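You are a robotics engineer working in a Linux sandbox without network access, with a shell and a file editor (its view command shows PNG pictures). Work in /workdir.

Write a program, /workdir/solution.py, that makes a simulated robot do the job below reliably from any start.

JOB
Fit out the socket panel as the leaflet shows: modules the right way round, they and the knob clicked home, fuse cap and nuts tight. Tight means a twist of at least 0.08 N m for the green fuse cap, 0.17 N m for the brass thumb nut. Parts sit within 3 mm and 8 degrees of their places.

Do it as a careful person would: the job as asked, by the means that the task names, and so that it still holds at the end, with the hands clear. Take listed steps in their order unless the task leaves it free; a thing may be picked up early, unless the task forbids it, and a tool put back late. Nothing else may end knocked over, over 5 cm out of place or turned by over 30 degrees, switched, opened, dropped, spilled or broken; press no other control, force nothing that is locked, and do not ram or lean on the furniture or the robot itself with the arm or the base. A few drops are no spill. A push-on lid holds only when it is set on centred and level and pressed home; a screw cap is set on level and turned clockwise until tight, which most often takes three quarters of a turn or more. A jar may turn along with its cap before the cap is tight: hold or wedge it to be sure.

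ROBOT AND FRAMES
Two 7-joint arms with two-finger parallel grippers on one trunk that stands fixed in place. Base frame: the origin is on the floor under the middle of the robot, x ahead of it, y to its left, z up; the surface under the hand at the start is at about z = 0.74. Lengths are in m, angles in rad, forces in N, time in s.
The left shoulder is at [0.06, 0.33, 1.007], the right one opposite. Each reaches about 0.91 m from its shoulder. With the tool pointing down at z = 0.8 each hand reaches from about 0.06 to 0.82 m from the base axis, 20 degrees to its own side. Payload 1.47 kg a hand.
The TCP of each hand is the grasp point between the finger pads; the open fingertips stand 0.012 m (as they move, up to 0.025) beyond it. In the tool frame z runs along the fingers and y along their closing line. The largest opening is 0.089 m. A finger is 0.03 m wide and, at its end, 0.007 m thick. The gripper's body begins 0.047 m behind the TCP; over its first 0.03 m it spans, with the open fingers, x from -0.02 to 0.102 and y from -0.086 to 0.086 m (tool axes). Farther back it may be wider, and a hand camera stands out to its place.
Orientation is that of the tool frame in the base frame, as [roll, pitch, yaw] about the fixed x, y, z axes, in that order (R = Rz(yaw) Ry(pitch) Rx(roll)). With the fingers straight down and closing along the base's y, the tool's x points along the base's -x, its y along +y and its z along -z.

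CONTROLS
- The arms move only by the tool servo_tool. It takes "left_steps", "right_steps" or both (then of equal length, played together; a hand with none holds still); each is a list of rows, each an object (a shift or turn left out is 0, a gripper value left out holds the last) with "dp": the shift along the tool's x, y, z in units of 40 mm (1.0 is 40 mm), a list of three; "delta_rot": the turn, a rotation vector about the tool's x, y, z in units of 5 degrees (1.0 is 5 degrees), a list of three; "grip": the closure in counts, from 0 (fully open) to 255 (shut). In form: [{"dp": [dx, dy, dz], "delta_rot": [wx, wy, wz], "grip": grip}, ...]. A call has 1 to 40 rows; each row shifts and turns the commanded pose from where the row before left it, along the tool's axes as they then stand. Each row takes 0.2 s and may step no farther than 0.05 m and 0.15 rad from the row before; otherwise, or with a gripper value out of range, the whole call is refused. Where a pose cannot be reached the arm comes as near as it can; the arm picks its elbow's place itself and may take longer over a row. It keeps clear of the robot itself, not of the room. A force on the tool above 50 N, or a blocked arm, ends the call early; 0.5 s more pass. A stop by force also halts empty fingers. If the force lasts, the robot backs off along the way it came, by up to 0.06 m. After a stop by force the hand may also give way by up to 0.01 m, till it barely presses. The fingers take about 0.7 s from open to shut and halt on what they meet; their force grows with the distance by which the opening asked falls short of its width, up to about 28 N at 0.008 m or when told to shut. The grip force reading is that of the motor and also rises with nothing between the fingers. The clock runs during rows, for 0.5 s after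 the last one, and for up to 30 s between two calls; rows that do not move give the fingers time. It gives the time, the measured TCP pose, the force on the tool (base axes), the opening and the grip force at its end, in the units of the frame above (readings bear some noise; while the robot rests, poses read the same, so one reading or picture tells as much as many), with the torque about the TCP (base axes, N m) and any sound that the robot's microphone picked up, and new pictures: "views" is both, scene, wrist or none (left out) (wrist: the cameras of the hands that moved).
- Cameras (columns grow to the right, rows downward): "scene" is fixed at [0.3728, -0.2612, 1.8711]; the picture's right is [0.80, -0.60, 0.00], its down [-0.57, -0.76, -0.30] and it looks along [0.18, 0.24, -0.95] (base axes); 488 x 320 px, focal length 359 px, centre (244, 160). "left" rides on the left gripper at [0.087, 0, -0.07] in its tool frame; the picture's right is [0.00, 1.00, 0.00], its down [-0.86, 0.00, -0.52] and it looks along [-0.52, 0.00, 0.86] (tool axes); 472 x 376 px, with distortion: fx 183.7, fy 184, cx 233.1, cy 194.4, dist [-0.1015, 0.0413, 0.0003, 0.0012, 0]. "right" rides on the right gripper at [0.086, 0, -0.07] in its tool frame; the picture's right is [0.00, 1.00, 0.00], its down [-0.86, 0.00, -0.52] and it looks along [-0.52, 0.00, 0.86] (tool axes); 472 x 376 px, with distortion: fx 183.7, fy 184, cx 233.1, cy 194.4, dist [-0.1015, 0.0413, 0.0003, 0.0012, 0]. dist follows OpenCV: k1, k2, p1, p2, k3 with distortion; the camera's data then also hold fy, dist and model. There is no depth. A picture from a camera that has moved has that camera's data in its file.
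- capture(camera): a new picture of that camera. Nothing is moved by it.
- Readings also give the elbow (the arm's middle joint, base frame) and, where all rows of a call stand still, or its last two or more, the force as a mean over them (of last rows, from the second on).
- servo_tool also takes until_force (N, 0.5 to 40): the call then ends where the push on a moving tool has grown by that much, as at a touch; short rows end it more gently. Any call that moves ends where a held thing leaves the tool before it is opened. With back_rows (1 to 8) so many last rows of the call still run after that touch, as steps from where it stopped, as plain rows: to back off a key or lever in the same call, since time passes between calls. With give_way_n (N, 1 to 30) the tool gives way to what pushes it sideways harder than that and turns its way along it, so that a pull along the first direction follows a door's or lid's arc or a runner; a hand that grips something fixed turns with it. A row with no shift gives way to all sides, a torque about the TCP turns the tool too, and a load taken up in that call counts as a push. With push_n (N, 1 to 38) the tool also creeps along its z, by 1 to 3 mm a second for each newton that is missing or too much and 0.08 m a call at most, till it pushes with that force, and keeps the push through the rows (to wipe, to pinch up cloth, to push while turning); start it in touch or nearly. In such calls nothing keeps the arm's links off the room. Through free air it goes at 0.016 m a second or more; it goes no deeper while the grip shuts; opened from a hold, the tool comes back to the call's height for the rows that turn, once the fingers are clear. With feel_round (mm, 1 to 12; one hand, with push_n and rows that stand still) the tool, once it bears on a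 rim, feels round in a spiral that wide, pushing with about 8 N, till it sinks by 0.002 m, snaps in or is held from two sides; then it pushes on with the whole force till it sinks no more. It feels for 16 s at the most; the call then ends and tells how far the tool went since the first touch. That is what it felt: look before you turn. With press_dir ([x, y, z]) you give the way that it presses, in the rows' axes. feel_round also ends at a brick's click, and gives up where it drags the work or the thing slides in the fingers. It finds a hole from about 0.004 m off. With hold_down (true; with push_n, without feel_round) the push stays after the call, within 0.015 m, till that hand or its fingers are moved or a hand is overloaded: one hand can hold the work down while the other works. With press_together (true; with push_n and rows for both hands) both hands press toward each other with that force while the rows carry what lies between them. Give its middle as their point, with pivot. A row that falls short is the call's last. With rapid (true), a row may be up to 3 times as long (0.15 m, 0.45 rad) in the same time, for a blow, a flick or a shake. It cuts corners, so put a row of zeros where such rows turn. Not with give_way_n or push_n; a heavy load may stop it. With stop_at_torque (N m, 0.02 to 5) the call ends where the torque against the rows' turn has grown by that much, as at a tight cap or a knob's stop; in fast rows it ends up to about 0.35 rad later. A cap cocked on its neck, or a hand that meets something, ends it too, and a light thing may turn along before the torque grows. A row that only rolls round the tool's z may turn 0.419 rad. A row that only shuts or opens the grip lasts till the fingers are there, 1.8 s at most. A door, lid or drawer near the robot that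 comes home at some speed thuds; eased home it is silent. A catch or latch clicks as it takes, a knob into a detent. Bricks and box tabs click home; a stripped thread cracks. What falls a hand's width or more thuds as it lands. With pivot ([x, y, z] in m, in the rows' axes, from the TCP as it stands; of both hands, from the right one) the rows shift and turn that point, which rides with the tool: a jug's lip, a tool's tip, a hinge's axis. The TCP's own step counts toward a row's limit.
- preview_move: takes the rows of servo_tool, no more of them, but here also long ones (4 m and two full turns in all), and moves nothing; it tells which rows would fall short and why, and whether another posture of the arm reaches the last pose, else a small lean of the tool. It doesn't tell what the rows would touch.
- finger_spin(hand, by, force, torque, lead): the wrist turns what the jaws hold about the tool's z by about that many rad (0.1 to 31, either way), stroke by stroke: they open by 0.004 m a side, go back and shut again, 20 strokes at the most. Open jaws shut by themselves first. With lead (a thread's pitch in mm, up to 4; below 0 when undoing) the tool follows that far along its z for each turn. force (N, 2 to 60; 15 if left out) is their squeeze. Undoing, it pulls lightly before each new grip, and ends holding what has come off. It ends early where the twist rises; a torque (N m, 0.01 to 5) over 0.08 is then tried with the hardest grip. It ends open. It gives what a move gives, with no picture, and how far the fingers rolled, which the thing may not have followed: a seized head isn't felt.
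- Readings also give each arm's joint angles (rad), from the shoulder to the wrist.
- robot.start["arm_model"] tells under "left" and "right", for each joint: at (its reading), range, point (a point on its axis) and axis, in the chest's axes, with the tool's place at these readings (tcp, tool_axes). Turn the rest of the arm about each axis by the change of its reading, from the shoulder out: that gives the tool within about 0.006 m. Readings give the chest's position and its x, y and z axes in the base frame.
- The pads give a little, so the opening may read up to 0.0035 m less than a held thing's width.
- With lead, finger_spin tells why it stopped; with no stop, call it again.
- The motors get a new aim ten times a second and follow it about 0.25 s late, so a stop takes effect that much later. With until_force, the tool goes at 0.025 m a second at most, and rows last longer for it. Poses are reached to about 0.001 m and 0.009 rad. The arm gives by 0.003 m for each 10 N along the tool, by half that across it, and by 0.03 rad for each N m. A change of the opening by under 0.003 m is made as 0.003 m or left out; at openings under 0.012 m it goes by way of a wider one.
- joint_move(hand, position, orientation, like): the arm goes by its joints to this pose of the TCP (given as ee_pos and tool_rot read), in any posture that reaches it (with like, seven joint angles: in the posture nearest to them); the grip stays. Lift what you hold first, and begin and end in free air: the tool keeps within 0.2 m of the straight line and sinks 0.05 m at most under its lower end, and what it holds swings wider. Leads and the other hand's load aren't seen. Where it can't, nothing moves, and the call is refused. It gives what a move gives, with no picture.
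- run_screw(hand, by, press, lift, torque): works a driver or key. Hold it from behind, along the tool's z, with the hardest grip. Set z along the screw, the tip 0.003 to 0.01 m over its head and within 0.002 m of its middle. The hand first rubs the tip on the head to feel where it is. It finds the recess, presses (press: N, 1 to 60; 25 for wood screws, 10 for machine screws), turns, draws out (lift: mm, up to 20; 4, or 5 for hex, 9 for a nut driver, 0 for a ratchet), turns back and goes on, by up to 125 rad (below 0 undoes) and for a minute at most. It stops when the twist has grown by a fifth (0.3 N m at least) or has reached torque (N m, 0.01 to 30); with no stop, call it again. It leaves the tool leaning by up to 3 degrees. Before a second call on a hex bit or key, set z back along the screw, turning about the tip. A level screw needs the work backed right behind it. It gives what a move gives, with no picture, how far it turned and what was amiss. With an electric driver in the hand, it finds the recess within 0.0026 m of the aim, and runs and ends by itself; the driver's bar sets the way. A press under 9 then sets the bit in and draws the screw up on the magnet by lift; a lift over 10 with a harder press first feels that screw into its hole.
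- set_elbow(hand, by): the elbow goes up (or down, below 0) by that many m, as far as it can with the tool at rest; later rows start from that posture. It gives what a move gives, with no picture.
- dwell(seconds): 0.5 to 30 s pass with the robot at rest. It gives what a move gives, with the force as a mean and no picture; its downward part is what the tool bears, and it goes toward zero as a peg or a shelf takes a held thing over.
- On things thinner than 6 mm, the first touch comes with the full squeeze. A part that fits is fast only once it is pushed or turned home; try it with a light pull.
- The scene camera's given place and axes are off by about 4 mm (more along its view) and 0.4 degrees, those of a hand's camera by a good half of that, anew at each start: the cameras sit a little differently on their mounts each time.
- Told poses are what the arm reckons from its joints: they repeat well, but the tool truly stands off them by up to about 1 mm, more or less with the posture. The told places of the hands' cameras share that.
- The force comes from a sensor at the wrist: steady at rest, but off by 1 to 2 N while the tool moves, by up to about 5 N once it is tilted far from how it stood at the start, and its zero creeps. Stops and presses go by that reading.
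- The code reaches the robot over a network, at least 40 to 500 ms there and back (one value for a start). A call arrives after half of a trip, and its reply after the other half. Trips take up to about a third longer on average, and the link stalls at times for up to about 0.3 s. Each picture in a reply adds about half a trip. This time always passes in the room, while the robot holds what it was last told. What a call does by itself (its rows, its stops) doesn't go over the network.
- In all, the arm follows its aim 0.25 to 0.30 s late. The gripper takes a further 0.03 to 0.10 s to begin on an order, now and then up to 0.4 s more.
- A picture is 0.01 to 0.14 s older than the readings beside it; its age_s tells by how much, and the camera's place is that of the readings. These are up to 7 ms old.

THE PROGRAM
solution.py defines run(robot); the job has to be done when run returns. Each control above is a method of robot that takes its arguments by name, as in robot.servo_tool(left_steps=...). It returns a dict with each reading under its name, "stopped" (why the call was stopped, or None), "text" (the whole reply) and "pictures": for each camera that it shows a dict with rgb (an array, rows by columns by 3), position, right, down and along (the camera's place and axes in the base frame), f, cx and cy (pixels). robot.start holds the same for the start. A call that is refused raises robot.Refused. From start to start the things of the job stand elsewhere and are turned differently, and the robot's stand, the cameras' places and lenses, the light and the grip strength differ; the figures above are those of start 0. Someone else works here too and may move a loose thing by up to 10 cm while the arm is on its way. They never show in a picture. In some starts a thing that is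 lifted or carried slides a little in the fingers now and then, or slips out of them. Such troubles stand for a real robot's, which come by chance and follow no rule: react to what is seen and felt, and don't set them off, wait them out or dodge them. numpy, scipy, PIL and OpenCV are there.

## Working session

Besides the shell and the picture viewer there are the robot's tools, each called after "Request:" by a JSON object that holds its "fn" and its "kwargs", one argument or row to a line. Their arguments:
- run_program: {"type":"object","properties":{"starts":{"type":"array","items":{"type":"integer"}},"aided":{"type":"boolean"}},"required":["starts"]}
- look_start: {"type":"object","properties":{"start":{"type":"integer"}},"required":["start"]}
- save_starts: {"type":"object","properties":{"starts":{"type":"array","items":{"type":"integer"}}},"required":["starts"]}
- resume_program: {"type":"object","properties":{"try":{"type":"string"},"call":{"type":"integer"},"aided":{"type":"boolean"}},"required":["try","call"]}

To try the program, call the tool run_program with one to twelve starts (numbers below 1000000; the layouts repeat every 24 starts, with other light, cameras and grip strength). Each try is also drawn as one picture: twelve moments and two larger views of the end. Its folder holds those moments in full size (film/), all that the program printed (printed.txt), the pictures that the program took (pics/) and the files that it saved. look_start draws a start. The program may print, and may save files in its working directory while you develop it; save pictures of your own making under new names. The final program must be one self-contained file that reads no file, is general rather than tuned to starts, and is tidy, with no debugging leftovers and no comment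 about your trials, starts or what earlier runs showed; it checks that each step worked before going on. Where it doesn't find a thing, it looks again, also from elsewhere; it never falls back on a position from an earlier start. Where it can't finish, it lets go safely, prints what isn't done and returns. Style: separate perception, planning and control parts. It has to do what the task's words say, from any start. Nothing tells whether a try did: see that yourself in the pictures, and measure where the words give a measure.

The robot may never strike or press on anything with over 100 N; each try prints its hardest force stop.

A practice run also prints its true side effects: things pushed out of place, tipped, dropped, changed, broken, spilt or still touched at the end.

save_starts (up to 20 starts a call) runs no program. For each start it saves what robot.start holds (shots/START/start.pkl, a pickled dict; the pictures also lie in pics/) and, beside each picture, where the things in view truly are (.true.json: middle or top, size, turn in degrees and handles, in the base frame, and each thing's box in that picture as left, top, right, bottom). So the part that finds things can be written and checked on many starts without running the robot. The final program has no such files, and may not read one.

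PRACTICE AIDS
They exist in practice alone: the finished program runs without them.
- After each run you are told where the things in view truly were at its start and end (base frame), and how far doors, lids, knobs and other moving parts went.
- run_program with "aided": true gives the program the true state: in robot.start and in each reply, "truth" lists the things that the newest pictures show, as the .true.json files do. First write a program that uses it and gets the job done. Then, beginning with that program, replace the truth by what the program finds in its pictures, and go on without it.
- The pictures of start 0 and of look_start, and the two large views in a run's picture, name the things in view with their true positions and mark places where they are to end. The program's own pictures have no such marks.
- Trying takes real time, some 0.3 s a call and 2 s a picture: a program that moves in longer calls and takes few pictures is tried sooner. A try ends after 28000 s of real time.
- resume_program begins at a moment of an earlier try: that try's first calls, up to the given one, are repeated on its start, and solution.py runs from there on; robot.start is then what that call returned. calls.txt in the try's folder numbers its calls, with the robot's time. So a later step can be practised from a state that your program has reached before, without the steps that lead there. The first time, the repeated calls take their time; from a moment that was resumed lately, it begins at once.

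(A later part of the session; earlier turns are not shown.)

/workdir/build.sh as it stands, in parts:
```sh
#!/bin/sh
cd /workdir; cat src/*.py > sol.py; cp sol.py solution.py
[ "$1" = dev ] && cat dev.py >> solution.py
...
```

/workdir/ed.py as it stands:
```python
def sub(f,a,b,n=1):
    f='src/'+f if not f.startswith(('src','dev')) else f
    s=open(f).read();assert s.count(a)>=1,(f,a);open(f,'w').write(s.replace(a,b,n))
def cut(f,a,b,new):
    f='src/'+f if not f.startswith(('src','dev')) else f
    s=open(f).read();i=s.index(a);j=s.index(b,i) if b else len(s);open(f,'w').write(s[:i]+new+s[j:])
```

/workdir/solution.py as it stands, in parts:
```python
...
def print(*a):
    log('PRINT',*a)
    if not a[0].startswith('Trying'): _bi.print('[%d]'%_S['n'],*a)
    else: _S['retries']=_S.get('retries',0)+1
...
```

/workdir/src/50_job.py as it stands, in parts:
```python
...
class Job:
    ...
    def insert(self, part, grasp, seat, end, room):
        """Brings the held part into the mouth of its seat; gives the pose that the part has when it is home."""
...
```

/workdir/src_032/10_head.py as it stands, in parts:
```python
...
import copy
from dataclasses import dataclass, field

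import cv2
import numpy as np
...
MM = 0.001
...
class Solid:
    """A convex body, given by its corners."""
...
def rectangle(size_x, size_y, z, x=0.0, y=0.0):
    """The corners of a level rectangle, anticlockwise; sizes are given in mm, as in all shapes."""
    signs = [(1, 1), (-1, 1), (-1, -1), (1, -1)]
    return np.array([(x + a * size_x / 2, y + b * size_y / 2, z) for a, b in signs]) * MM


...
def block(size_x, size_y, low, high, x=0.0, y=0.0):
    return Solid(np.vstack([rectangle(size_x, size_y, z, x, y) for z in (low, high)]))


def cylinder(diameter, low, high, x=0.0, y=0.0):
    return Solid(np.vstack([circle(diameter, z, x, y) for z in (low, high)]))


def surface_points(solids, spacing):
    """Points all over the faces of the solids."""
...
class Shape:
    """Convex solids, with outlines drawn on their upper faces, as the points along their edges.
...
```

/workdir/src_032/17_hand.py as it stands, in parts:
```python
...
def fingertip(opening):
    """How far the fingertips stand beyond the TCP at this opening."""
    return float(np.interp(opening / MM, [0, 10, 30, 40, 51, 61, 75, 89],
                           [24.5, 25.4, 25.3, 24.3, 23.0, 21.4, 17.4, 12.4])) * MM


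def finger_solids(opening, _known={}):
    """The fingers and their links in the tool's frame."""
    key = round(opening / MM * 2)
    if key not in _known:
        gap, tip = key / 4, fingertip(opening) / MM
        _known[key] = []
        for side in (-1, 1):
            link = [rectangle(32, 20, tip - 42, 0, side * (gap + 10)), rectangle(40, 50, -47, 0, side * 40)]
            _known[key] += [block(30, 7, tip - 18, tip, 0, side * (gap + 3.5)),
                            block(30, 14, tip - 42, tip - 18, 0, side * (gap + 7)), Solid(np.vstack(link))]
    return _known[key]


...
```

```bash
cd /workdir && cat src/30_plan.py
```

```text
# ======================================================================================================
# Planning
# ======================================================================================================

SIDES = ("left", "right")
SHOULDERS = {"left": np.array([0.06, 0.33, 1.007]), "right": np.array([0.06, -0.33, 1.007])}
PARKING = {"left": np.array([0.33, 0.33, 1.0]), "right": np.array([0.33, -0.33, 1.0])}
RELAY_COST = 1.0  # the cost of putting a part down and taking it up again; all costs are in this unit
HOVER = 0.045


def hand_turn(yaw, lean):
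    """The tool's axes with its camera on the side yaw and the fingers leaning by lean toward that side."""
    cy, sy, cl, sl = np.cos(yaw), np.sin(yaw), np.cos(lean), np.sin(lean)
    return np.array([[cy * cl, sy, cy * sl], [sy * cl, -cy, sy * sl], [sl, 0, -cl]])


def yaw_of(pose):
    return heading(pose.R[:, 1]) + np.pi / 2


def lean_of(pose):
    return angle_between(pose.R[:, 2], -EZ)


def lean_to_camera(pose):
    return float(np.arcsin(np.clip(pose.R[2, 0], -1, 1)))


def azimuth(side, point):
    return heading(point - SHOULDERS[side])


def twist(side, pose):
    """About how far the last joint stands from the middle of its range."""
    return wrap(yaw_of(pose) - azimuth(side, pose.p))


def hand_pose(side, place, twisted, lean):
    return Pose(hand_turn(azimuth(side, place) + twisted, lean), place)


def strain(side, pose):
    """Near 0 for a pose that the arm takes with ease, over 1 for one at its limits."""
    wrist = pose.p - 0.247 * pose.R[:, 2]
    offset = wrist - SHOULDERS[side]
    along = offset @ pose.R[:, 2]
    across = np.sqrt(max(offset @ offset - along ** 2, 0))
    stretch, twisted = np.hypot(along, across - 0.076), abs(twist(side, pose))
    lean = lean_of(pose)
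    from_other_hand = np.linalg.norm(wrist - PARKING[side] * (1, -1, 1))
    beyond = max(stretch - 0.627, 0.5 * (0.29 - across), 0.3 * (0.25 - offset[0]), 0.5 * (0.29 - from_other_hand),
                 0.1 * (twisted - 160 * DEG + 0.5 * lean), 0.1 * (lean - 14 * DEG - twisted) * (lean > 55 * DEG), 0)
    return (beyond / 0.012) ** 2 + 0.1 * (twisted / np.pi) ** 2 + 0.05 * (stretch / 0.63) ** 6 + max(0.4 - across, 0)


class Room:
    """The heights that a hand has to keep above while it deals with one part, and the poses that have failed."""

    def __init__(self, bench, without=None, failed=()):
        self.failed = list(failed)
        known, clutter = bench.heights(without), bench.clutter.copy()
        for part in bench.loose:
            cv2.fillConvexPoly(clutter, MAP.outline(part.centre + (part.corners - part.centre) * 1.8), TABLE_Z, shift=4)
        self.panel, self.rack = bench.panel, bench.rack
        self.tight = self._widened(np.maximum(known, clutter), 2 * MM)
        self.roomy = self._widened(self.tight, 6 * MM)
        self.wide = self._widened(self.roomy, 6 * MM)
        self._plates = [part for part in bench.loose if part.kind in PLATES]
        self._space = None

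    @staticmethod
    def _widened(heights, by):
        size = 2 * round(by / MAP.cell) + 1
        return cv2.dilate(heights, cv2.getStructuringElement(cv2.MORPH_ELLIPSE, (size, size)))

    @staticmethod
    def depth(heights, points):
        """How far the points reach under the heights; below 0 where they are clear."""
        return float((heights[MAP.index(points)] - points[:, 2]).max())

    def effort(self, side, pose):
        """The strain of coming down to the pose, and more where a pose like it has failed."""
        failures = sum(np.linalg.norm(other.p - pose.p) < 0.03
                       and np.linalg.norm(turn_vector(other.R.T @ pose.R)) < 20 * DEG for other in self.failed)
        return max(strain(side, pose), strain(side, pose.shifted(HOVER * EZ))) + 0.6 * failures

    def crowding(self, pose, opening, load=None):
        """Near 0 where the hand and the points of its load are well clear, over 1 where they would touch."""
        fingers, body = pose(finger_points(opening)), pose(HAND_BODY)
        touching = max(self.depth(self.tight, fingers), self.depth(self.roomy, body) + 2 * MM)
        if load is not None:
            touching = max(touching, self.depth(self.tight, pose(load)) - 1.5 * MM)
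        near = max(self.depth(self.roomy, fingers), self.depth(self.wide, body) + 10 * MM)
        return 2 * np.sqrt(max(touching, 0) / MM) + 0.3 * np.clip(near / (5 * MM), 0, 1)

    def headroom(self, pose, opening, load=None):
        """How much higher the hand has to be to travel safely."""
        points = np.vstack([finger_points(opening), HAND_BODY] + ([] if load is None else [load]))
        points = pose(points)
        return max(self.depth(self.roomy, points), TABLE_Z + 0.026 - points[:, 2].min()) + 0.018

    def space(self, points):
        """How far the bench is bare around the points."""
        if self._space is None:
            self._space = ndimage.distance_transform_edt(self.tight < TABLE_Z + MM) * MAP.cell
        return self._space[MAP.index(points)]

    def free_spots(self):
        """Places on the bench in front of the panel that both arms reach, with their costs, best first."""
        spots = [np.array([self.panel.p[0] - back, y, TABLE_Z])
                 for back in (0.13, 0.16, 0.19, 0.22) for y in np.arange(-0.16, 0.161, 0.04)]
        costs = [(max(0.075 - self.space(spot), 0) / 0.03) ** 2
                 + np.linalg.norm(spot - (self.panel.p[0] - 0.16, 0, TABLE_Z)) for spot in spots]
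        return sorted(zip(costs, spots), key=lambda entry: entry[0])

    def peril(self, points):
        """How bad it would be to drop a small part at the points: 0 on the bare bench, most by the loose plates."""
        peril = np.clip(1.5 - self.space(points) / 0.03, 0, 1)
        for plate in self._plates:
            peril += 3 * (np.abs(plate.pose.inverse()(points)) < plate.kind.size / 2 + 0.045)[..., :2].all(axis=-1)
        return peril


class Chain:
    """The joints of an arm, as the robot describes them at its start."""

    def __init__(self, start, side, tool):
        model = start["arm_model"][side]
        chest = Pose(np.transpose(start["chest axes"]), start["chest position"])
        self.side, self.tool = side, tool
        self.points, self.axes = chest(model["point"]), unit(model["axis"]) @ chest.R.T
        self.zero = np.array(model["at"])
        self.low, self.high = np.transpose(model["range"]) + [[0.12], [-0.12]]
        self.low[5] = -35 * DEG  # bent back any farther, the hand comes near the forearm

    def follow(self, joints):
        """The tool's pose at these joint angles, and its rates of shift and turn with each of them."""
        link, points, axes = Pose(), [], []
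        for point, axis, angle in zip(self.points, self.axes, joints - self.zero):
            points.append(link(point))
            axes.append(link.R @ axis)
            link = link * Pose().turned(turn(angle * axis), point)
        tool = link * self.tool
        return tool, np.hstack([np.cross(axes, tool.p - np.array(points)), axes]).T

    def settle(self, pose, joints, wanted, weights, weight_of_axes=100):
        """The joint angles for the pose that lie nearest to the wanted ones, and how badly they do."""
        scale = np.repeat([300, weight_of_axes], 3)

        def misfit(q):
            tool = self.follow(q)[0]
            return np.r_[scale * np.r_[tool.p - pose.p, turn_vector(tool.R @ pose.R.T)], weights * (q - wanted)]

        found = least_squares(misfit, np.clip(joints, self.low, self.high), bounds=(self.low, self.high),
                              jac=lambda q: np.vstack([scale[:, None] * self.follow(q)[1], np.diag(weights)]),
                              ftol=1e-4, max_nfev=60)
        return found.x, found.cost

    def nearest_posture(self, pose, joints, loosely=False):
        """The joint angles for the pose that lie nearest to these; if loosely, the tool's axes may give a little."""
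        return self.settle(pose, joints, joints, np.full(7, 0.3), 1 if loosely else 100)[0]

    def posture(self, pose, near=None):
        """The joint angles for the pose with the elbow straight up and the wrist's joints far from their ends."""
        sense = -self.axes[0, 2]
        guess = np.array([-sense * azimuth(self.side, pose.p), 0.5, 0, 1.8, 0, 1, sense * twist(self.side, pose)])
        guesses = [guess + bend * np.eye(7)[4] for bend in (0, -1.2, 1.2)] if near is None else [near]
        weights = np.array([0.01, 0.01, 1, 0.01, 0.35, 0.01, 0.12])
        return min((self.settle(pose, q, np.zeros(7), weights) for q in guesses), key=lambda found: found[1])[0]


def shortfall(chain, first, last, room, opening, load):
    """How much higher a swing from the first posture to the last would have to be."""
    change = np.abs(last - first)
    steps = np.linspace(first, last, int(change.max() / (6 * DEG) + change[:4].max() / (3 * DEG)) + 2)
    return max(0.0, *(room.headroom(chain.follow(q)[0], opening, load) for q in steps))


def plan_route(chain, joints, start, goal, room, opening, load=None):
    """A way from start to goal, or None: how far to rise first, and the poses and postures to swing through then.

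    The last of these poses lies straight over the goal.
    """
    heights = np.array([0, 0.012, 0.025, 0.04, 0.06, 0.09, 0.13])
    final = chain.posture(goal)
    firsts = [chain.nearest_posture(start.shifted(h * EZ), joints) for h in heights]
    lasts = [chain.posture(goal.shifted(h * EZ), final) for h in heights]
    best = np.inf, None
    for i, j in sorted(np.ndindex(len(heights), len(heights)), key=lambda ij: heights[list(ij)].sum()):
        if heights[i] + heights[j] >= best[0]:
            break
        cost = heights[i] + heights[j] + 50 * shortfall(chain, firsts[i], lasts[j], room, opening, load)
        if cost < best[0]:
            best = cost, (heights[i], [(goal.shifted(heights[j] * EZ), lasts[j])])
    in_the_open = Pose(hand_turn(0, 0), (0.47, 0.5 * SHOULDERS[chain.side][1], 1.0))
    drawn_back = [end.shifted((in_the_open.p - end.p) / 2) for end in (goal, start)]
    for middle in [in_the_open] + [pose for pose in drawn_back if strain(chain.side, pose) < 1]:
        if best[0] <= 0.3:
            break
        over = chain.posture(middle)
        cost = 0.3 + 50 * sum(shortfall(chain, end, over, room, opening, load) for end in (firsts[-2], lasts[-2]))
        if cost < best[0]:
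            best = cost, (heights[-2], [(middle, over), (goal.shifted(heights[-2] * EZ), lasts[-2])])
    return best[1] if best[0] < 1 else None


def plan_track(side, start, goal, room, opening):
    """The corners of the track between the tool's poses on which a small part is least in peril."""
    def passable(place):
        gone, left = (np.linalg.norm(place - pose.p) for pose in (start, goal))
        pose = hand_pose(side, place, np.interp(gone, (0, gone + left), twists), max(lean_to_camera(start), 0))
        return strain(side, pose) < 0.6 and room.headroom(pose, opening) < 0.05

    twists = twist(side, start), twist(side, goal)
    places = filter(passable, Grid(0.04, (0.36, -0.7)).at_height(TABLE_Z + 0.08).reshape(-1, 3))
    places = np.array([start.p, goal.p, *places]) * (1, 1, 0)
    lengths = np.linalg.norm(places - places[:, None], axis=2) + MM
    costs, (a, b) = 30 * lengths, np.nonzero(lengths < 0.095)
    costs[a, b] = lengths[a, b] * (1 + 6 * room.peril(np.linspace(places[a], places[b], 7)).mean(axis=0))
    onward, track = dijkstra(costs, indices=1, return_predecessors=True)[1], [0]
    while track[-1] != 1:
        track.append(onward[track[-1]])
    return places[track]


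def stages(chain, first, last, track):
    """Yields poses and postures, a short way apart, between two postures at the ends of the track."""
    covered = np.r_[0, np.linalg.norm(np.diff(track, axis=0)[:, :2], axis=1).cumsum()]
    turning = np.abs(last - first)[4:] / np.array([25, 25, 60]) / DEG
    for share in np.linspace(0, 1, int(max(covered[-1] / 0.08, *turning)) + 2)[1:-1]:
        place = np.r_[[np.interp(share * covered[-1], covered, values) for values in np.transpose(track)[:2]], TABLE_Z]
        posture = first + share * (last - first)
        swung = chain.follow(posture)[0]
        yield Pose(turn((azimuth(chain.side, place) - azimuth(chain.side, swung.p)) * EZ) @ swung.R, place), posture


def plan_carry(chain, joints, start, goal, room, opening, load):
    """Like plan_route, for a hand with a load: a low way in short stages, which the arm takes gently.

    A load that is to be tipped is tipped only where it has arrived.
    """
    side, small = chain.side, np.ptp(load, axis=0).max() < 0.1
    tipped = abs(lean_to_camera(goal) - lean_to_camera(start)) > 45 * DEG
    arrival = hand_pose(side, goal.p, twist(side, goal), 0) if tipped else goal
    track = plan_track(side, start, arrival, room, opening) if small else [start.p, goal.p]
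    there, final = chain.posture(arrival), chain.posture(goal)
    tipping = [(arrival, there), *stages(chain, there, final, [goal.p])] if tipped else []
    poses, postures = zip((start, joints), *stages(chain, joints, there, track), *tipping, (goal, final))
    on_the_way = [0 < k < len(poses) - 1 for k in range(len(poses))]
    lifts = [max(room.headroom(pose, opening, load) + MM, 0) for pose in poses]
    for _ in range(4):
        poses = [pose.shifted(lift * EZ) for pose, lift in zip(poses, lifts)]
        if any(pose.p[2] > TABLE_Z + 0.2 for pose in poses):
            break
        postures = list(map(chain.nearest_posture, poses, postures, on_the_way))
        poses[1:-1] = [chain.follow(posture)[0] for posture in postures[1:-1]]
        missing = [shortfall(chain, a, b, room, opening, load) for a, b in zip(postures, postures[1:])]
        if max(missing) < 2 * MM:
            return poses[0].p[2] - start.p[2], list(zip(poses, postures))[1:]
        lifts = np.maximum([0] + missing, missing + [0])
    return plan_route(chain, joints, start, goal, room, opening, load)


def plan_look(point, direction, distance, camera, room, heights):
    """An arm and a pose from which its camera sees the point over the heights, about from the direction."""
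    options = []
    for yaw in np.arange(24) * 15 * DEG:
        for lean in np.array([-15, 0, 15, 30, 45, 60]) * DEG:
            R = hand_turn(yaw, lean)
            for aim in (-0.35, 0, 0.2):
                sight = R @ camera.R @ unit((0, aim, 1))
                hidden = room.depth(heights, point - 5 * MM * EZ - np.outer(np.arange(0.01, 0.09, 0.004), sight))
                miss = 3 * angle_between(-sight, direction) ** 2 + 0.2 * abs(aim) + np.clip(hidden / 0.01, 0, 1.5)
                for farther in (1, 1.25, 1.6) if miss < 4 else ():
                    pose = Pose(R, point - sight * distance * farther - R @ camera.p)
                    options += [(miss + farther + strain(side, pose), side, pose) for side in SIDES]
    best = np.inf, None, None
    for cost, side, pose in sorted(options, key=lambda option: option[0]):
        if cost >= best[0]:
            break
        cost += 100 * max(room.headroom(pose, FULL_OPENING), 0)
        if cost < best[0]:
            best = cost, side, pose
    return best[1:]


def plan_touch(point, room):
    """An arm and a pose in which its shut fingertips stand on the point."""
    poses = [Pose(hand_turn(yaw, 0), point + fingertip(0) * EZ) for yaw in np.arange(24) * 15 * DEG]
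    return min(((side, pose) for side in SIDES for pose in poses),
               key=lambda option: room.effort(*option) + room.crowding(option[1].shifted(5 * MM * EZ), 0))


@dataclass(eq=False)
class Grasp:
    """A way to take a part; hold is the tool's pose in the part's frame."""
    side: str
    hold: Pose
    width: float
    opening: float
    cost: float
    askew: bool = False


@dataclass(eq=False)
class Move:
    """A grasp and the pose that the part is to be brought to: in its seat, on the bench, or None for anywhere."""
    grasp: Grasp
    end: Pose
    cost: float
    seats: bool


def pinch(middle, yaw, lean, low, contact, width):
    """The tool's pose with the pads on a part at the height contact and their lowest corner at low."""
    R, slope, depth = hand_turn(yaw, lean), max(np.tan(abs(lean)), 1e-6), contact - low
    cover = min(depth / slope, 30 * MM / np.cos(lean) - depth * slope) - depth * slope
    way = 1 if lean >= 0 else -1
    corner = np.r_[middle[:2] - way * cover / 2 * np.array([np.cos(yaw), np.sin(yaw)]), low]
    return Pose(R, corner - R @ (-way * 15 * MM, 0, fingertip(width)))


def pinches(part, leans, grip_height, slides, askew):
    """Yields tool poses on the part, each with the width between the pads, a cost and whether it is askew."""
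    kind, corners = part.kind, part.pose(part.kind.body.corners)
    foot, top = corners[:, 2].min(), corners[:, 2].max()
    low = foot + grip_height if grip_height else max(foot + (0.1 if kind is FUSE else 1.5) * MM, top - 20 * MM)
    on_its_side = kind.round and abs(part.pose.R[2, 2]) < 0.5
    contact = part.centre[2] if on_its_side else low + 0.65 * (top - low)
    base = heading(part.pose.R[:, 2] if abs(part.pose.R[2, 2]) < 0.5 else part.pose.R[:, 0])
    for step in range(24):
        yaw, off = base + step * 15 * DEG, min(step % 6, -step % 6) if on_its_side or not kind.round else 0
        ahead, across = hand_turn(yaw, 0).T[:2]
        span = (part.corners - part.centre) @ across
        width = np.ptp(span)
        awkward = width > (2 * kind.size[0] if kind is FUSE else min(np.ptp(corners @ across), kind.size.max()) + MM)
        if (askew or not off) and width < 0.07:
            for lean in leans:
                for slide in slides:
                    middle = part.centre + slide * ahead + (span.min() + width / 2) * across
                    cost = 0.6 * lean ** 2 + 10 * abs(slide) + 0.3 * awkward + (0.5 + 0.15 * off if off else 0)
                    yield pinch(middle, yaw, lean, low, contact, width), width, cost, bool(off)


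def rib_pinches(plate):
    """Tool poses on the rib between the two middle windows of the wide plate."""
    for yaw in heading(plate.pose.R[:, 0]) + np.array([0, np.pi]):
        for lean in np.array([0, 10, 20, 30]) * DEG:
            pose = pinch(plate.centre, yaw, lean, plate.pose.p[2] + MM, plate.centre[2] + 2 * MM, 13 * MM)
            yield pose, 13 * MM, 0.6 * lean ** 2, False


def rate_grasps(part, candidates, room):
    """The candidates as grasps of either arm, best first."""
    grasps, back = [], part.pose.inverse()
    for pose, width, cost, askew in candidates:
        efforts = {side: room.effort(side, pose) for side in SIDES}
        if min(efforts.values()) > 4:
            continue
        closed = room.crowding(pose, width)
        crowding, opening = min((max(closed, room.crowding(pose, width + 2 * gap)) + extra, width + 2 * gap)
                                for gap, extra in ((7 * MM, 0), (4.5 * MM, 0.1), (2.5 * MM, 0.35)))
        grasps += [Grasp(side, back * pose, width, opening, cost + crowding + efforts[side], askew) for side in SIDES]
    return sorted(grasps, key=lambda grasp: grasp.cost)


def plan_seating(part, seat, room):
    """The best move that takes the part straight to its seat, or None."""
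    kind, target = part.kind, room.panel * seat.pose
    if part.upright:
        leans = {FUSE: (0, 10, 20, 30, 40), NARROW_PLATE: (0, 8, 15), WIDE_PLATE: (0, 8, 15)}.get(kind, (0,))
        slides = (0, -12, 12) if kind in PLATES else (0,) if kind.round else (0, -5, 5)
        candidates = pinches(part, np.array(leans) * DEG, kind.grip_height * MM,
                             np.array(slides) * MM, False)
    elif kind is FUSE:
        candidates = pinches(part, np.array([60, 66, 72]) * DEG, 0, [-11 * MM], False)
    else:
        return None
    ends = [target * level_pose(0, 0, 0, yaw) for yaw in np.arange(24 if kind.round else 1) * 15 * DEG]
    best = None
    for grasp in rate_grasps(part, candidates, room):
        if best and grasp.cost >= best.cost:
            break
        for end in ends:
            pose = end * grasp.hold
            cost = grasp.cost + room.effort(grasp.side, pose)
            if lean_of(pose) < 70 * DEG and (best is None or cost < best.cost):
                cost += room.crowding(pose, grasp.width + 6 * MM)
                if best is None or cost < best.cost:
                    best = Move(grasp, end, cost, True)
    return best


def plan_setting_down(kind, grasp, lean, room, count):
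    """Costs and poses, best first, in which the hand can set its part down while it leans by lean."""
    load, options, spots = grasp.hold.inverse()(kind.skin), [], room.free_spots()[:count]
    if kind in PLATES and room.rack and not grasp.askew:
        behind_panel = room.panel.inverse()(room.rack.p)[0]
        spots.append((-0.3, room.rack((max(0.135 - behind_panel, -4 * MM), 0, RACK.high[2]))))
    for spot_cost, spot in spots:
        for yaw in heading(room.panel.R[:, 0]) + np.arange(24) * 15 * DEG:
            R = hand_turn(yaw, lean) @ grasp.hold.R.T
            if kind in PLATES and R[:, 1] @ room.panel.R[:, 1] < 0.985:
                continue
            end = resting(kind, R, spot, spot[2])
            pose = end * grasp.hold
            cost = spot_cost + room.effort(grasp.side, pose)
            if cost < 3:
                options.append((cost + room.crowding(pose, grasp.width + 10 * MM, load), end))
    return sorted(options, key=lambda option: option[0])


def fetching_grasps(part, room):
    """The grasps for moving the part as it lies; one that lies close by something is taken by the pads' edges."""
    def rated(leans, slides, grip_height=0.0):
        candidates = pinches(part, np.array(leans) * DEG, grip_height, np.array(slides) * MM, part.kind not in PLATES)
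        return rate_grasps(part, candidates, room)

    if part.kind is WIDE_PLATE:
        return rate_grasps(part, rib_pinches(part), room)
    if part.kind is NARROW_PLATE:
        return rated((15, 25, 35), (0, -20, 20), MM)
    grasps = rated(range(0, 51, 10), (0, -5, 5))
    if grasps and grasps[0].cost > 0.8:
        grasps += rated((0, 15, 30), (-8, 8, -11, 11, -13.5, 13.5))
    return sorted(grasps, key=lambda grasp: grasp.cost)


def standing_up_grasps(part, room):
    """The grasps in which a quarter turn about the closing line, camera upward, brings the part's top nearer to up."""
    def suits(pose, width, *_):
        top, camera_side = part.pose.R[:, 2], turn(yaw_of(pose) * EZ)[:, 0]
        over_bench = (pose(finger_points(width)) @ camera_side).min() - (part.corners @ camera_side).min()
        return over_bench > 2.5 * MM and max(top @ camera_side, -top[2]) > 0.85

    candidates = pinches(part, np.array([-25, -18]) * DEG, 1.5 * MM, np.arange(0, 14, 2.6) * MM, False)
    return rate_grasps(part, [candidate for candidate in candidates if suits(*candidate)], room)


def plan_rescue(part, room):
    """The move that takes a perched part as well as it can be got at, or None."""
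    kind, height = part.kind, np.ptp(part.corners[:, 2])
    candidates = [(*rib[:3], True) for rib in rib_pinches(part)] if kind is WIDE_PLATE and part.upright else []
    for share in (0, 0.3, 0.5, 0.7):
        candidates += [(pose, width + 3 * MM, cost + share, True) for pose, width, cost, _ in pinches(
            part, np.array([0, 15, 30]) * DEG, share * height, np.array([0, -6, 6]) * MM, kind not in PLATES)]
    return next((Move(grasp, None, grasp.cost, False) for grasp in rate_grasps(part, candidates, room)), None)


def cost_to_go(part, seat, room):
    """About what it will cost to bring the part to its seat."""
    move = plan_seating(part, seat, room)
    costs = [move.cost if move else np.inf]
    if not part.upright and part.kind is not FUSE:
        relays = 2 if part.pose.R[2, 2] < -0.85 else 1
        costs += [relays * RELAY_COST + grasp.cost for grasp in standing_up_grasps(part, room)[:1]]
    return min(costs + [6.0])


def plan_move(part, seat, room):
    """The next move for the part: to its seat, or to the bench in front of the panel on the way there."""
    if part.perched:
        return plan_rescue(part, room)
    best = plan_seating(part, seat, room)
    if best and (best.cost < RELAY_COST or (part.kind is FUSE and part.upright)):
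        return best
    kind = part.kind
    ways = [(grasp, 0) for grasp in fetching_grasps(part, room)[:3]]
    if not part.upright and kind is not FUSE:
        ways = [(grasp, np.pi / 2) for grasp in standing_up_grasps(part, room)[:3]] + ways
    at_present = cost_to_go(part, seat, room)
    for grasp, tip in ways:
        lean = lean_to_camera(part.pose * grasp.hold) + tip
        least = grasp.cost + RELAY_COST + (0 if tip or part.upright or kind is FUSE else RELAY_COST)
        for cost, end in plan_setting_down(kind, grasp, lean, room, 12 if tip or kind in PLATES else 5)[:20]:
            if best and least + cost > best.cost - 0.45:
                break
            afterwards = cost_to_go(Part(kind, end), seat, room)
            cost += grasp.cost + RELAY_COST + afterwards
            if (tip or afterwards < at_present - 0.2) and (best is None or cost < best.cost):
                best = Move(grasp, end, cost, False)
    return best
```

```bash
cd /workdir && cat src/50_job.py
```

```text
# ======================================================================================================
# The job
# ======================================================================================================

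PARTS = {SOCKET: 3, CHARGER: 1, TIMER: 1, WHITE_SWITCH: 4, RED_SWITCH: 1, PILOT: 1, KNOB: 1, FUSE_STAND: 1,
         CAP: 1, NARROW_PLATE: 1, WIDE_PLATE: 1, NUT: 4}

# For the left hand, in the panel's frame: the TCP's place and height, the hand's twist and its lean.
SURVEY = [(-0.12, 0.10, 0.90, 110, 0), (0.02, 0.07, 0.90, 10, 0), (0.04, 0.18, 0.90, -110, 0),
          (0.24, 0.39, 0.90, 0, 30), (0.06, 0.34, 0.90, 0, 30), (-0.12, 0.32, 0.90, 0, 15)]
AFIELD = {"left": [(-0.17, 0.55, 0.92, -15, 0), (-0.19, 0.72, 0.92, 0, 15)], "right": []}


class GivenUp(Exception):
    """A step cannot be done."""


class Job:
    def __init__(self, robot):
        self.robot = robot
        self.arms = {side: Arm(robot, side) for side in SIDES}
        self.wanted = {**PARTS, FUSE: 1}
        self.bench = None
        self.done = []
        self.random = np.random.default_rng(0)
        self.held = None  # the part in a hand, with its grasp

    # ---- getting about

    def travel(self, arm, goal, room, opening=None, load=None):
        """Brings the arm to the goal, with the other one parked. load holds the points of a held part."""
        for other in self.arms.values():
            if other is not arm:
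                self.park(other, room)
        self.route(arm, goal, room, opening, load)

    @staticmethod
    def route(arm, goal, room, opening=None, load=None):
        plan = plan_route if load is None else plan_carry
        route = plan(arm.chain, arm.joints, arm.pose, goal, room, opening or arm.opening, load)
        if route is None:
            raise Mishap(f"there is no clear way for the {arm.side} arm")
        rise, swings = route
        if rise:
            arm.rise(rise)
        if opening and abs(opening - arm.opening) > 2 * MM:
            arm.set_opening(opening)
        for pose, joints in swings:
            arm.swing(pose, joints)
        if arm.aim.p[2] > goal.p[2]:
            arm.move(goal, rest=1)
        arm.trim(goal, 4 * MM, 3 * DEG, 1)

    def park(self, arm, room):
        if not arm.parked:
            self.route(arm, Pose(hand_turn(0, 0), PARKING[arm.side]), room)
            arm.parked = True

    # ---- looking

    def look_round(self, arm, stops, wander=0.0):
        """Views of this arm's half of the bench from those stops that are clear, or from up to wander beside them."""
        room, views = Room(self.bench), []
        mirror = 1 if arm.side == "left" else -1
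        for far, left, z, twisted, lean in stops:
            place = np.r_[self.bench.panel((far, mirror * (left - wander * self.random.random()), 0))[:2], z]
            pose = hand_pose(arm.side, place, mirror * twisted * DEG, lean * DEG)
            if room.headroom(pose, FULL_OPENING) < 0.05:
                self.travel(arm, pose.shifted(max(room.headroom(pose, FULL_OPENING), 0) * EZ), room, FULL_OPENING)
                views.append(arm.look())
        return views

    def survey(self):
        """Finds the panel, calibrates the hand cameras on it, and finds the parts."""
        views = [View(self.robot.start["pictures"]["scene"])] + [arm.start_view for arm in self.arms.values()]
        for arm in self.arms.values():
            place = np.array([0.42, 0.8 * SHOULDERS[arm.side][1], 1.04])
            towards = azimuth(arm.side, place)
            arm.move(Pose(turn(wrap(towards - azimuth(arm.side, arm.aim.p)) * EZ) @ arm.aim.R, place))
            ready = Pose(hand_turn(towards, 0), place)
            arm.swing(ready, arm.chain.posture(ready))
        panel = find_panel(views) or find_panel(views + [arm.look() for arm in self.arms.values()])
        if panel is None:
            raise GivenUp("the panel was not found")
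        self.bench, views, panels = Bench(panel), [], []
        for arm in self.arms.values():
            own = self.look_round(arm, SURVEY)
            arm.mount, panel = calibrate(own, self.bench.panel)
            views += own + self.look_round(arm, AFIELD[arm.side])
            panels.append(np.r_[panel.p, heading(panel.R[:, 0])])
        self.bench = Bench(level_pose(*np.mean(panels, axis=0)))
        self.bench.find_parts(PARTS, views, self.bench.panel.p, 1.5)
        self.bench.find_surroundings(views)

    def look_at(self, point, direction, distance, part=None):
        """A view of the point, or of the part there; no two of them are taken from quite the same direction."""
        room, direction = Room(self.bench), unit(unit(direction) + self.random.normal(0, 0.1, 3))
        side, pose = plan_look(point, direction, distance, self.arms["left"].camera, room, self.bench.heights(part))
        self.travel(self.arms[side], pose, room, FULL_OPENING)
        return self.arms[side].look()

    def look_closely(self, point, spread, distance):
        """Three views of the point from all round, each about spread off the vertical."""
        return [self.look_at(point, EZ + spread * side, distance) for side in circle(2000, 0, count=3)]

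    def find_in(self, kind, views, near, radius, least):
        """Looks for parts of the kind about the point near, on the bench and then on other things."""
        if kind is FUSE and self.bench.sees_fuse_in_stand(views):
            return True
        if self.bench.find_parts({kind: self.wanted[kind]}, views, near, radius, least):
            return True
        guesses = [] if kind in PLATES else self.bench.perches(kind, views, near)[:3]
        return any(self.bench.find_perched(guess, self.look_closely(guess.centre, 0.55, 0.19)) for guess in guesses)

    def search(self, kind, near=None, least=GOOD_MATCH):
        """Looks for parts of the kind: first around the point near, then all over the bench."""
        if near is not None:
            near = np.r_[near[:2], TABLE_Z]
            if self.find_in(kind, self.look_closely(near, 0.35, 0.27), near, 0.25, least):
                return
        views = [view for arm in self.arms.values() for view in self.look_round(arm, SURVEY + AFIELD[arm.side], 0.08)]
        self.find_in(kind, views, self.bench.panel.p if near is None else near, 1.5, least)

    def lose(self, part):
        """Forgets a part that is not where it was thought to be, and looks for it."""
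        self.bench.loose.remove(part)
        self.search(part.kind, part.centre)

    def miss(self, part):
        """Looks for a part that a close view does not show where it was thought to be."""
        self.bench.misses.append((part.kind, part.centre))
        self.lose(part)
        raise Mishap(f"the {part.kind.name} is not where it was")

    def inspect(self, part):
        """Looks at the part from one side after another until its way round is known."""
        for _ in range(8):
            if part.sure:
                return
            face = part.pose.R[:, 2]
            if part.kind.marks and face[2] < -0.5:
                break
            if part.kind.round and abs(face[2]) > 0.5:
                direction = EZ + 0.7 * unit(SHOULDERS["left"] - part.centre)
            else:
                direction = EZ if part.kind is PILOT else 1.2 * EZ + face
            if not find_again(part, self.bench.view_of(part, self.look_at(part.centre, direction, 0.16, part))):
                self.miss(part)
            orient(part)

    # ---- taking and putting down

    def confirm(self, part, view):
        """Checks in a view from close by that the part still lies where and as it was planned."""
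        before, view = part.pose, self.bench.view_of(part, view)
        if not find_again(part, view, self.bench.shapes(part)):
            self.miss(part)
        if np.linalg.norm(part.pose.p - before.p) > 7 * MM:
            part.views, part.sure = [view], part.kind in PLATES
            raise Mishap(f"the {part.kind.name} has been moved")
        if part.kind.marks and part.upright and face_evidence(part.kind, part.pose, [view]) < 0:
            part.views = [view]
            orient(part)
            if np.linalg.norm(turn_vector(before.R.T @ part.pose.R)) > 30 * DEG:
                raise Mishap(f"the {part.kind.name} lies another way round")

    def approach(self, part, grasp, room):
        """Brings the open fingers round the part; gives the pose that they were aimed at."""
        arm = self.arms[grasp.side]
        self.travel(arm, (part.pose * grasp.hold).shifted(HOVER * EZ), room, grasp.opening)
        if not part.perched:
            self.confirm(part.stand or part, arm.look())
        if part.stand:
            part.pose.p = part.stand.pose(FUSE_IN_STAND.p)
        goal = part.pose * grasp.hold
        above = goal.shifted((part.corners[:, 2].max() + 6 * MM - goal(finger_points(grasp.opening))[:, 2].min()) * EZ)
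        arm.move(above, rest=1)
        arm.trim(above)
        thin = np.ptp(part.corners[:, 2]) < 7 * MM  # then the fingertips have to stand on the bench
        if arm.feel_down(goal.shifted(-2 * MM * thin * EZ), 5, 2 * MM if thin else 4 * MM):
            if arm.pose.p[2] - goal.p[2] > (6 if part.perched else 3) * MM:
                raise Mishap(f"the fingers met something on their way to the {part.kind.name}")
            if not thin:
                arm.rise(MM)
        return goal

    def pick(self, part, grasp, room):
        """Takes the part and lifts it."""
        arm = self.arms[grasp.side]
        goal = self.approach(part, grasp, room)
        arm.set_opening(0)
        if part.stand:
            part.stand, self.bench.fuse_in_stand = None, False
            self.bench.loose.append(part)
        if arm.opening < 0.5 * part.kind.size.min() if grasp.askew else abs(arm.opening - grasp.width) > 4 * MM:
            arm.set_opening(max(grasp.opening, arm.opening + 4 * MM))
            arm.rise()
            self.lose(part)
            raise Mishap(f"the fingers did not close on the {part.kind.name} as planned")
        stood_off = goal.R.T @ (arm.pose.p - goal.p) * (1, 0, 1)  # the pads centre the part between them
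        grasp.hold, grasp.width = grasp.hold * Pose(p=stood_off), arm.opening
        if part.kind in PLATES and arm.opening < 0.02 and abs(grasp.hold.R[1, 1]) < 0.5:  # held by its faces
            face, pad = part.pose.R[:, 2], goal.R[:, 1]
            grasp.hold = part.pose.turned(turn_onto(face, pad * np.sign(pad @ face)), part.centre).inverse() * goal
        if part.perched and arm.feel_down(arm.aim.shifted(0.02 * EZ), 7):
            arm.set_opening(max(grasp.opening, arm.opening + 4 * MM))
            raise Mishap(f"what was taken for the {part.kind.name} does not come away")
        self.held = part, grasp
        arm.rise(0.03)

    def carry(self, part, grasp, end, height, room):
        """Brings the held part to this height over its end pose and looks how it is held; gives the view."""
        arm = self.arms[grasp.side]
        self.travel(arm, end.shifted(height * EZ) * grasp.hold, room, load=grasp.hold.inverse()(part.kind.skin))
        if arm.opening < 0.5 * grasp.width:
            raise Mishap(f"the {part.kind.name} has slipped out")
        view = arm.look()
        part.pose = find_held(part.kind, arm.pose * grasp.hold.inverse(), view)
        grasp.hold = part.pose.inverse() * arm.pose
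        return view

    def let_go(self, grasp, gap, aside=0.0):
        arm = self.arms[grasp.side]
        arm.set_opening(grasp.width + 2 * gap)
        self.held = None
        arm.move(arm.aim.shifted(HOVER * EZ + aside), step=0.02)

    def set_down(self, part, grasp, end, room):
        """Puts the held part on the bench. A plate that is held on edge is tipped onto its back."""
        arm, unsure = self.arms[grasp.side], (20 if grasp.askew else 6) * MM
        self.carry(part, grasp, end, 0.03, room)
        goal, floor = end * grasp.hold, end(part.kind.shape.corners)[:, 2].min()
        if not arm.feel_down(goal.shifted(8 * MM * EZ), 5):
            arm.feel_down(goal.shifted(-unsure * EZ), 3, 2 * MM)
        if arm.pose.p[2] - goal.p[2] > unsure + 6 * MM:
            raise Mishap(f"something lies where the {part.kind.name} was to be put down")
        part.pose = resting(part.kind, end.R, (arm.pose * grasp.hold.inverse())(part.kind.body.centre), floor)
        part.views, part.sure = [], part.sure and not grasp.askew
        on_edge = part.kind in PLATES and abs(end.R[2, 2]) < 0.5
        self.let_go(grasp, 6 * MM, -0.06 * on_edge * end.R[:, 2] * (1, 1, 0))
        if grasp.askew:
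            self.lose(part)

    def put_aside(self, part, grasp, failed):
        """Puts the held part on the bench wherever there is room, and looks how it has come to lie."""
        room, grasp.askew = Room(self.bench, part, failed), True
        places = plan_setting_down(part.kind, grasp, lean_to_camera(self.arms[grasp.side].pose), room, 12)
        if not places:
            raise GivenUp(f"there is no place to put down the {part.kind.name}")
        failed.append(places[0][1] * grasp.hold)
        self.set_down(part, grasp, places[0][1], room)
        failed.pop()

    # ---- fitting

    def offer(self, part, grasp, seat, end, room):
        """Lowers the held part onto its seat until it bears; gives the tool's pose for the part fully home."""
        arm, entry = self.arms[grasp.side], (seat.rim - seat.foot) * MM
        in_panel = self.bench.panel.inverse() * end
        view = self.carry(part, grasp, end, entry + 0.016, room)
        view = view.behind([(part.kind.shape, part.pose)])
        panel = self.bench.locate_panel(view, seat.pose.p, 0.3 if part.kind in PLATES else 0.11)
        home = panel * in_panel * grasp.hold
        above = home.shifted((entry + 4 * MM) * EZ)
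        arm.move(above, step=0.01, rest=1)
        if part.kind in PLATES:
            arm.trim(above, 0.4 * MM, 0.15 * DEG, 4)
        else:
            arm.trim(above)
        arm.heard = ""
        arm.feel_down(home.shifted(-4 * MM * EZ), 4, 2 * MM)
        return home

    def insert(self, part, grasp, seat, end, room):
        """Brings the held part into the mouth of its seat; gives the pose that the part has when it is home."""
        arm = self.arms[grasp.side]
        for _ in range(3):
            home = self.offer(part, grasp, seat, end, room)
            if arm.pose.p[2] - home.p[2] > seat.entered * MM or seat.kind is NUT:
                arm.feel_in(10, 4)
            if arm.pose.p[2] - home.p[2] < seat.entered * MM:
                return home * grasp.hold.inverse()
            arm.rise(0.02)
        raise Mishap(f"{seat} did not go in")

    def feel_seated(self, part, seat):
        """Checks with the shut fingertips that the part is down in its seat, and presses one home that clicks."""
        room = Room(self.bench)
        side, pose = plan_touch(part.pose(part.kind.shape.high * EZ), room)
        arm = self.arms[side]
        self.travel(arm, pose.shifted(0.03 * EZ), room, MM)
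        touched = arm.feel_down(pose.shifted(-8 * MM * EZ), 3, 3 * MM)
        if touched and seat.fastening == "click":
            arm.press(38, 2.6)
            arm.ease_off()
        proud = arm.pose.p[2] - pose.p[2]
        arm.rise()
        if not touched:
            self.lose(part)
            raise Mishap(f"{seat} is not in its place")
        if proud > 2 * MM:
            part.pose = part.pose.shifted(proud * EZ)
            raise Mishap(f"{seat} is not fully down")

    def stroke(self, part, grasp, seat, turned, angle, step, torque):
        """Turns a part on its thread by half a turn; gives how far it went and whether the twist has risen to torque.

        The stroke begins and ends with the fingers across the panel, where they have room to open.
        """
        arm, lead = self.arms[grasp.side], seat.pitch * MM / (2 * np.pi)
        height = part.kind.grip_height * MM + fingertip(grasp.width) + max(2 * np.pi * seat.turns - turned, 0) * lead
        start = Pose(hand_turn(heading(self.bench.panel.R[:, 0]) + angle / 2, 0), part.pose.p + height * EZ)
        if not arm.reach_round(start, grasp.width + 6.5 * MM, 9 * MM):
            return 0.0, False
        rolled, risen = arm.wring(angle, angle * lead, step, torque)
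        if arm.opening < 0.5 * grasp.width:
            raise Mishap(f"{seat} is gone")
        return rolled, risen

    def screw_home(self, part, grasp, seat):
        """Turns the held part down until it twice stands its torque; if that comes too soon or never, takes it off."""
        arm, full = self.arms[grasp.side], 2 * np.pi * seat.turns
        turned, stood = 0.0, 0
        for _ in range(2 * seat.turns + 8):
            step = 0.4 if turned < full - 4 else 0.12
            margin = 1.5 if turned < full + 4 else 1.2  # weak fingers slip before they reach the first
            rolled, risen = self.stroke(part, grasp, seat, turned, np.pi, step, margin * seat.torque)
            turned, stood = turned + rolled, stood + 1 if risen else 0
            if stood == 2:
                break
        if stood == 2 and turned > 0.85 * full:
            return self.let_go(grasp, 3 * MM)
        for left in np.arange(min(turned, full), -2 * np.pi, -np.pi):
            self.stroke(part, grasp, seat, left, -np.pi, 0.4, 1.0)
        if arm.go(arm.aim.shifted(0.012 * EZ), step=3 * MM, until_force=6):
            raise Mishap(f"{seat} did not screw down")
        self.let_go(grasp, 3 * MM)
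        raise GivenUp(f"{seat} is stuck on its thread")

    def fit(self, part, grasp, seat, end, room):
        """Brings the held part home in its seat and lets go of it."""
        arm = self.arms[grasp.side]
        part.pose = self.insert(part, grasp, seat, end, room)
        if seat.fastening == "thread":
            return self.screw_home(part, grasp, seat)
        if seat.fastening == "click":
            for _ in range(2):
                if "snap" not in arm.heard:
                    arm.press(38, 2.6)
            arm.ease_off()
        self.let_go(grasp, 3.5 * MM)
        if part.kind not in PLATES and "snap" not in arm.heard:
            self.feel_seated(part, seat)

    # ---- the steps of the leaflet

    def next_part(self, seat):
        """The loose part for the seat; the fuse is given as it stands in its stand."""
        def sought():
            return FUSE_STAND if seat.kind is FUSE and self.bench.fuse_in_stand else seat.kind

        for least in np.linspace(GOOD_MATCH, FAIR_MATCH + 0.02, 4):
            if not self.bench.of_kind(sought()):
                self.search(sought(), least=least)
        if not self.bench.of_kind(sought()):
            raise GivenUp(f"the {seat.kind.name} was not found")
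        in_front = np.array([self.bench.panel.p[0] - 0.16, 0, TABLE_Z])
        part = min(self.bench.of_kind(sought()), key=lambda p: np.linalg.norm(p.centre - in_front) - p.perched)
        return Part(FUSE, part.pose * FUSE_IN_STAND, sure=True, stand=part) if part.kind is FUSE_STAND else part

    def recover(self, failed):
        """Lifts the hands clear; puts down a part that is still held, and looks for one that has fallen."""
        for arm in self.arms.values():
            if not arm.parked:
                arm.aim = arm.pose
                arm.rise(0.03)
        for part in [part for part in self.bench.loose if part.perched and not self.held]:
            self.lose(part)
        if self.held:
            part, grasp = self.held
            arm = self.arms[grasp.side]
            part.pose = arm.pose * grasp.hold.inverse()
            if arm.opening > 0.5 * grasp.width:
                return self.put_aside(part, grasp, failed)
            self.held = None
            self.lose(part)

    def advance(self, seat, failed):
        """Makes the next move with a part for the seat; tells whether the part is now fitted.

        The pose that the hand is on its way to is kept in failed until it has done its work there.
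        """
        part = self.next_part(seat)
        self.inspect(part)
        room = Room(self.bench, part.stand or part, failed)
        move = plan_move(part, seat, room)
        if move is None:
            raise GivenUp(f"the {part.kind.name} is out of reach")
        failed.append(part.pose * move.grasp.hold)
        self.pick(part, move.grasp, room)
        failed.pop()
        if move.end is None:
            self.put_aside(part, move.grasp, failed)
            return False
        failed.append(move.end * move.grasp.hold)
        if move.seats:
            self.fit(part, move.grasp, seat, move.end, room)
            self.bench.loose.remove(part)
        else:
            self.set_down(part, move.grasp, move.end, room)
        failed.pop()
        return move.seats

    def fill(self, seat):
        """Does one step of the leaflet."""
        troubled, failed = False, []
        for _ in range(24):
            try:
                if troubled:
                    self.recover(failed)
                troubled = False
                if self.advance(seat, failed):
                    self.bench.fitted.append((seat.kind, seat.pose))
                    self.wanted[seat.kind] -= 1
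                    self.done.append(seat)
                    return
            except Mishap as mishap:
                print(f"Trying again: {mishap}.")
                troubled = True
        raise GivenUp(f"{seat} could not be fitted")

    def release(self):
        """Lowers a part that is still held until it bears, and lets go of it."""
        if self.held:
            grasp = self.held[1]
            arm = self.arms[grasp.side]
            arm.aim = arm.pose
            arm.feel_down(arm.pose.shifted((TABLE_Z - arm.pose.p[2]) * EZ), 3)
            self.let_go(grasp, 6 * MM)

    def finish(self):
        """Leaves both hands empty and clear of the work."""
        steps = [self.release] + [lambda arm=arm: self.park(arm, Room(self.bench)) for arm in self.arms.values()]
        for step in steps if self.bench else ():
            try:
                step()
            except Mishap as mishap:
                print(f"While clearing away: {mishap}.")


def run(robot):
    job = Job(robot)
    try:
        job.survey()
        for seat in LEAFLET:
            job.fill(seat)
    except (GivenUp, Mishap) as reason:
        print(f"Stopping: {reason}.")
    job.finish()
    left = [seat.kind.name for seat in LEAFLET if seat not in job.done]
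    print("Not fitted: " + ", ".join(left) + "." if left else "The panel is fitted out.")
```

```bash
cd /workdir && cat > e.py <<'EOF'
from ed import sub, cut
import glob
sub("10_head.py", "from dataclasses import dataclass, field\n", "from dataclasses import dataclass, field\nfrom functools import cache\n")
cut("17_hand.py", "def finger_solids(", None, '''def made_once_per(step):
    """Makes a function of the opening that is worked out once for each whole step of it."""
    def decorate(function):
        known = cache(function)
        return lambda opening: known(round(opening / step) * step)

    return decorate


@made_once_per(0.5 * MM)
def finger_solids(opening):
    """The fingers and their links in the tool's frame."""
    gap, tip, solids = opening / 2 / MM, fingertip(opening) / MM, []
    for side in (-1, 1):
        link = [rectangle(32, 20, tip - 42, 0, side * (gap + 10)), rectangle(40, 50, -47, 0, side * 40)]
        solids += [block(30, 7, tip - 18, tip, 0, side * (gap + 3.5)),
                   block(30, 14, tip - 42, tip - 18, 0, side * (gap + 7)), Solid(np.vstack(link))]
    return solids


@made_once_per(MM)
def finger_points(opening):
    solids = finger_solids(opening)
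    edges = Shape(solids[0:2] + solids[3:5], spacing=5 * MM)
    return np.vstack([edges.points, edges.corners, solids[2].corners, solids[5].corners])


HAND_BODY = surface_points([block(44, 172, -77, -47), block(48, 56, -100, -47, 82), block(80, 130, -150, -77),
                            cylinder(100, -300, -150)], 22 * MM)
''')
sub("50_job.py", "    except (GivenUp, Mishap) as reason:", "    except (GivenUp, Mishap, robot.Refused) as reason:")
for k, f in enumerate(sorted(glob.glob("src/*.py"))):
    text = open(f).read().strip("\n") + "\n"
    open(f, "w").write(text if k == 0 else "\n\n" + text)
EOF
cat ed.py; python3 e.py && ./build.sh && python3 - <<'EOF'
import ast, re, collections
src = open("/workdir/solution.py").read()
print("lines", src.count("\n"), "longest", max(map(len, src.split("\n"))), "triple blanks", len(re.findall(r"\n{4,}", src)))
tree = ast.parse(src)
defs = [n.name for n in ast.walk(tree) if isinstance(n, (ast.FunctionDef, ast.ClassDef))]
for n in tree.body:
    if isinstance(n, ast.Assign):
        defs += [x.id for t in n.targets for x in ast.walk(t) if isinstance(x, ast.Name)]
words = collections.Counter(re.findall(r"\w+", src))
print("unused:", [d for d in defs if words[d] < 2 and not d.startswith("__")])
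print("file/truth use:", re.findall(r"\bopen\(|truth|pickle|imwrite|imread|time\.", src))
import sys; sys.path.insert(0, "/workdir")
import solution as S, numpy as np, types
old = types.ModuleType("old"); sys.modules["old"] = old
import glob
exec("".join(open(f).read() for f in sorted(glob.glob("/workdir/src_032/*.py"))), old.__dict__)
print(max(np.abs(S.finger_points(o) - old.finger_points(o)).max() for o in np.linspace(0, .0887, 40)))
EOF
```

```text
def sub(f,a,b,n=1):
    f='src/'+f if not f.startswith(('src','dev')) else f
    s=open(f).read();assert s.count(a)>=1,(f,a);open(f,'w').write(s.replace(a,b,n))
def cut(f,a,b,new):
    f='src/'+f if not f.startswith(('src','dev')) else f
    s=open(f).read();i=s.index(a);j=s.index(b,i) if b else len(s);open(f,'w').write(s[:i]+new+s[j:])
lines 2341 longest 120 triple blanks 0
unused: ['run']
file/truth use: []
0.0
```

```bash
cd /workdir && rm -rf src_033 && cp -r src src_033 && cmp sol.py solution.py && md5sum solution.py
```

```text
c11b21c0506b5da9a61426feaafe717a  solution.py
```

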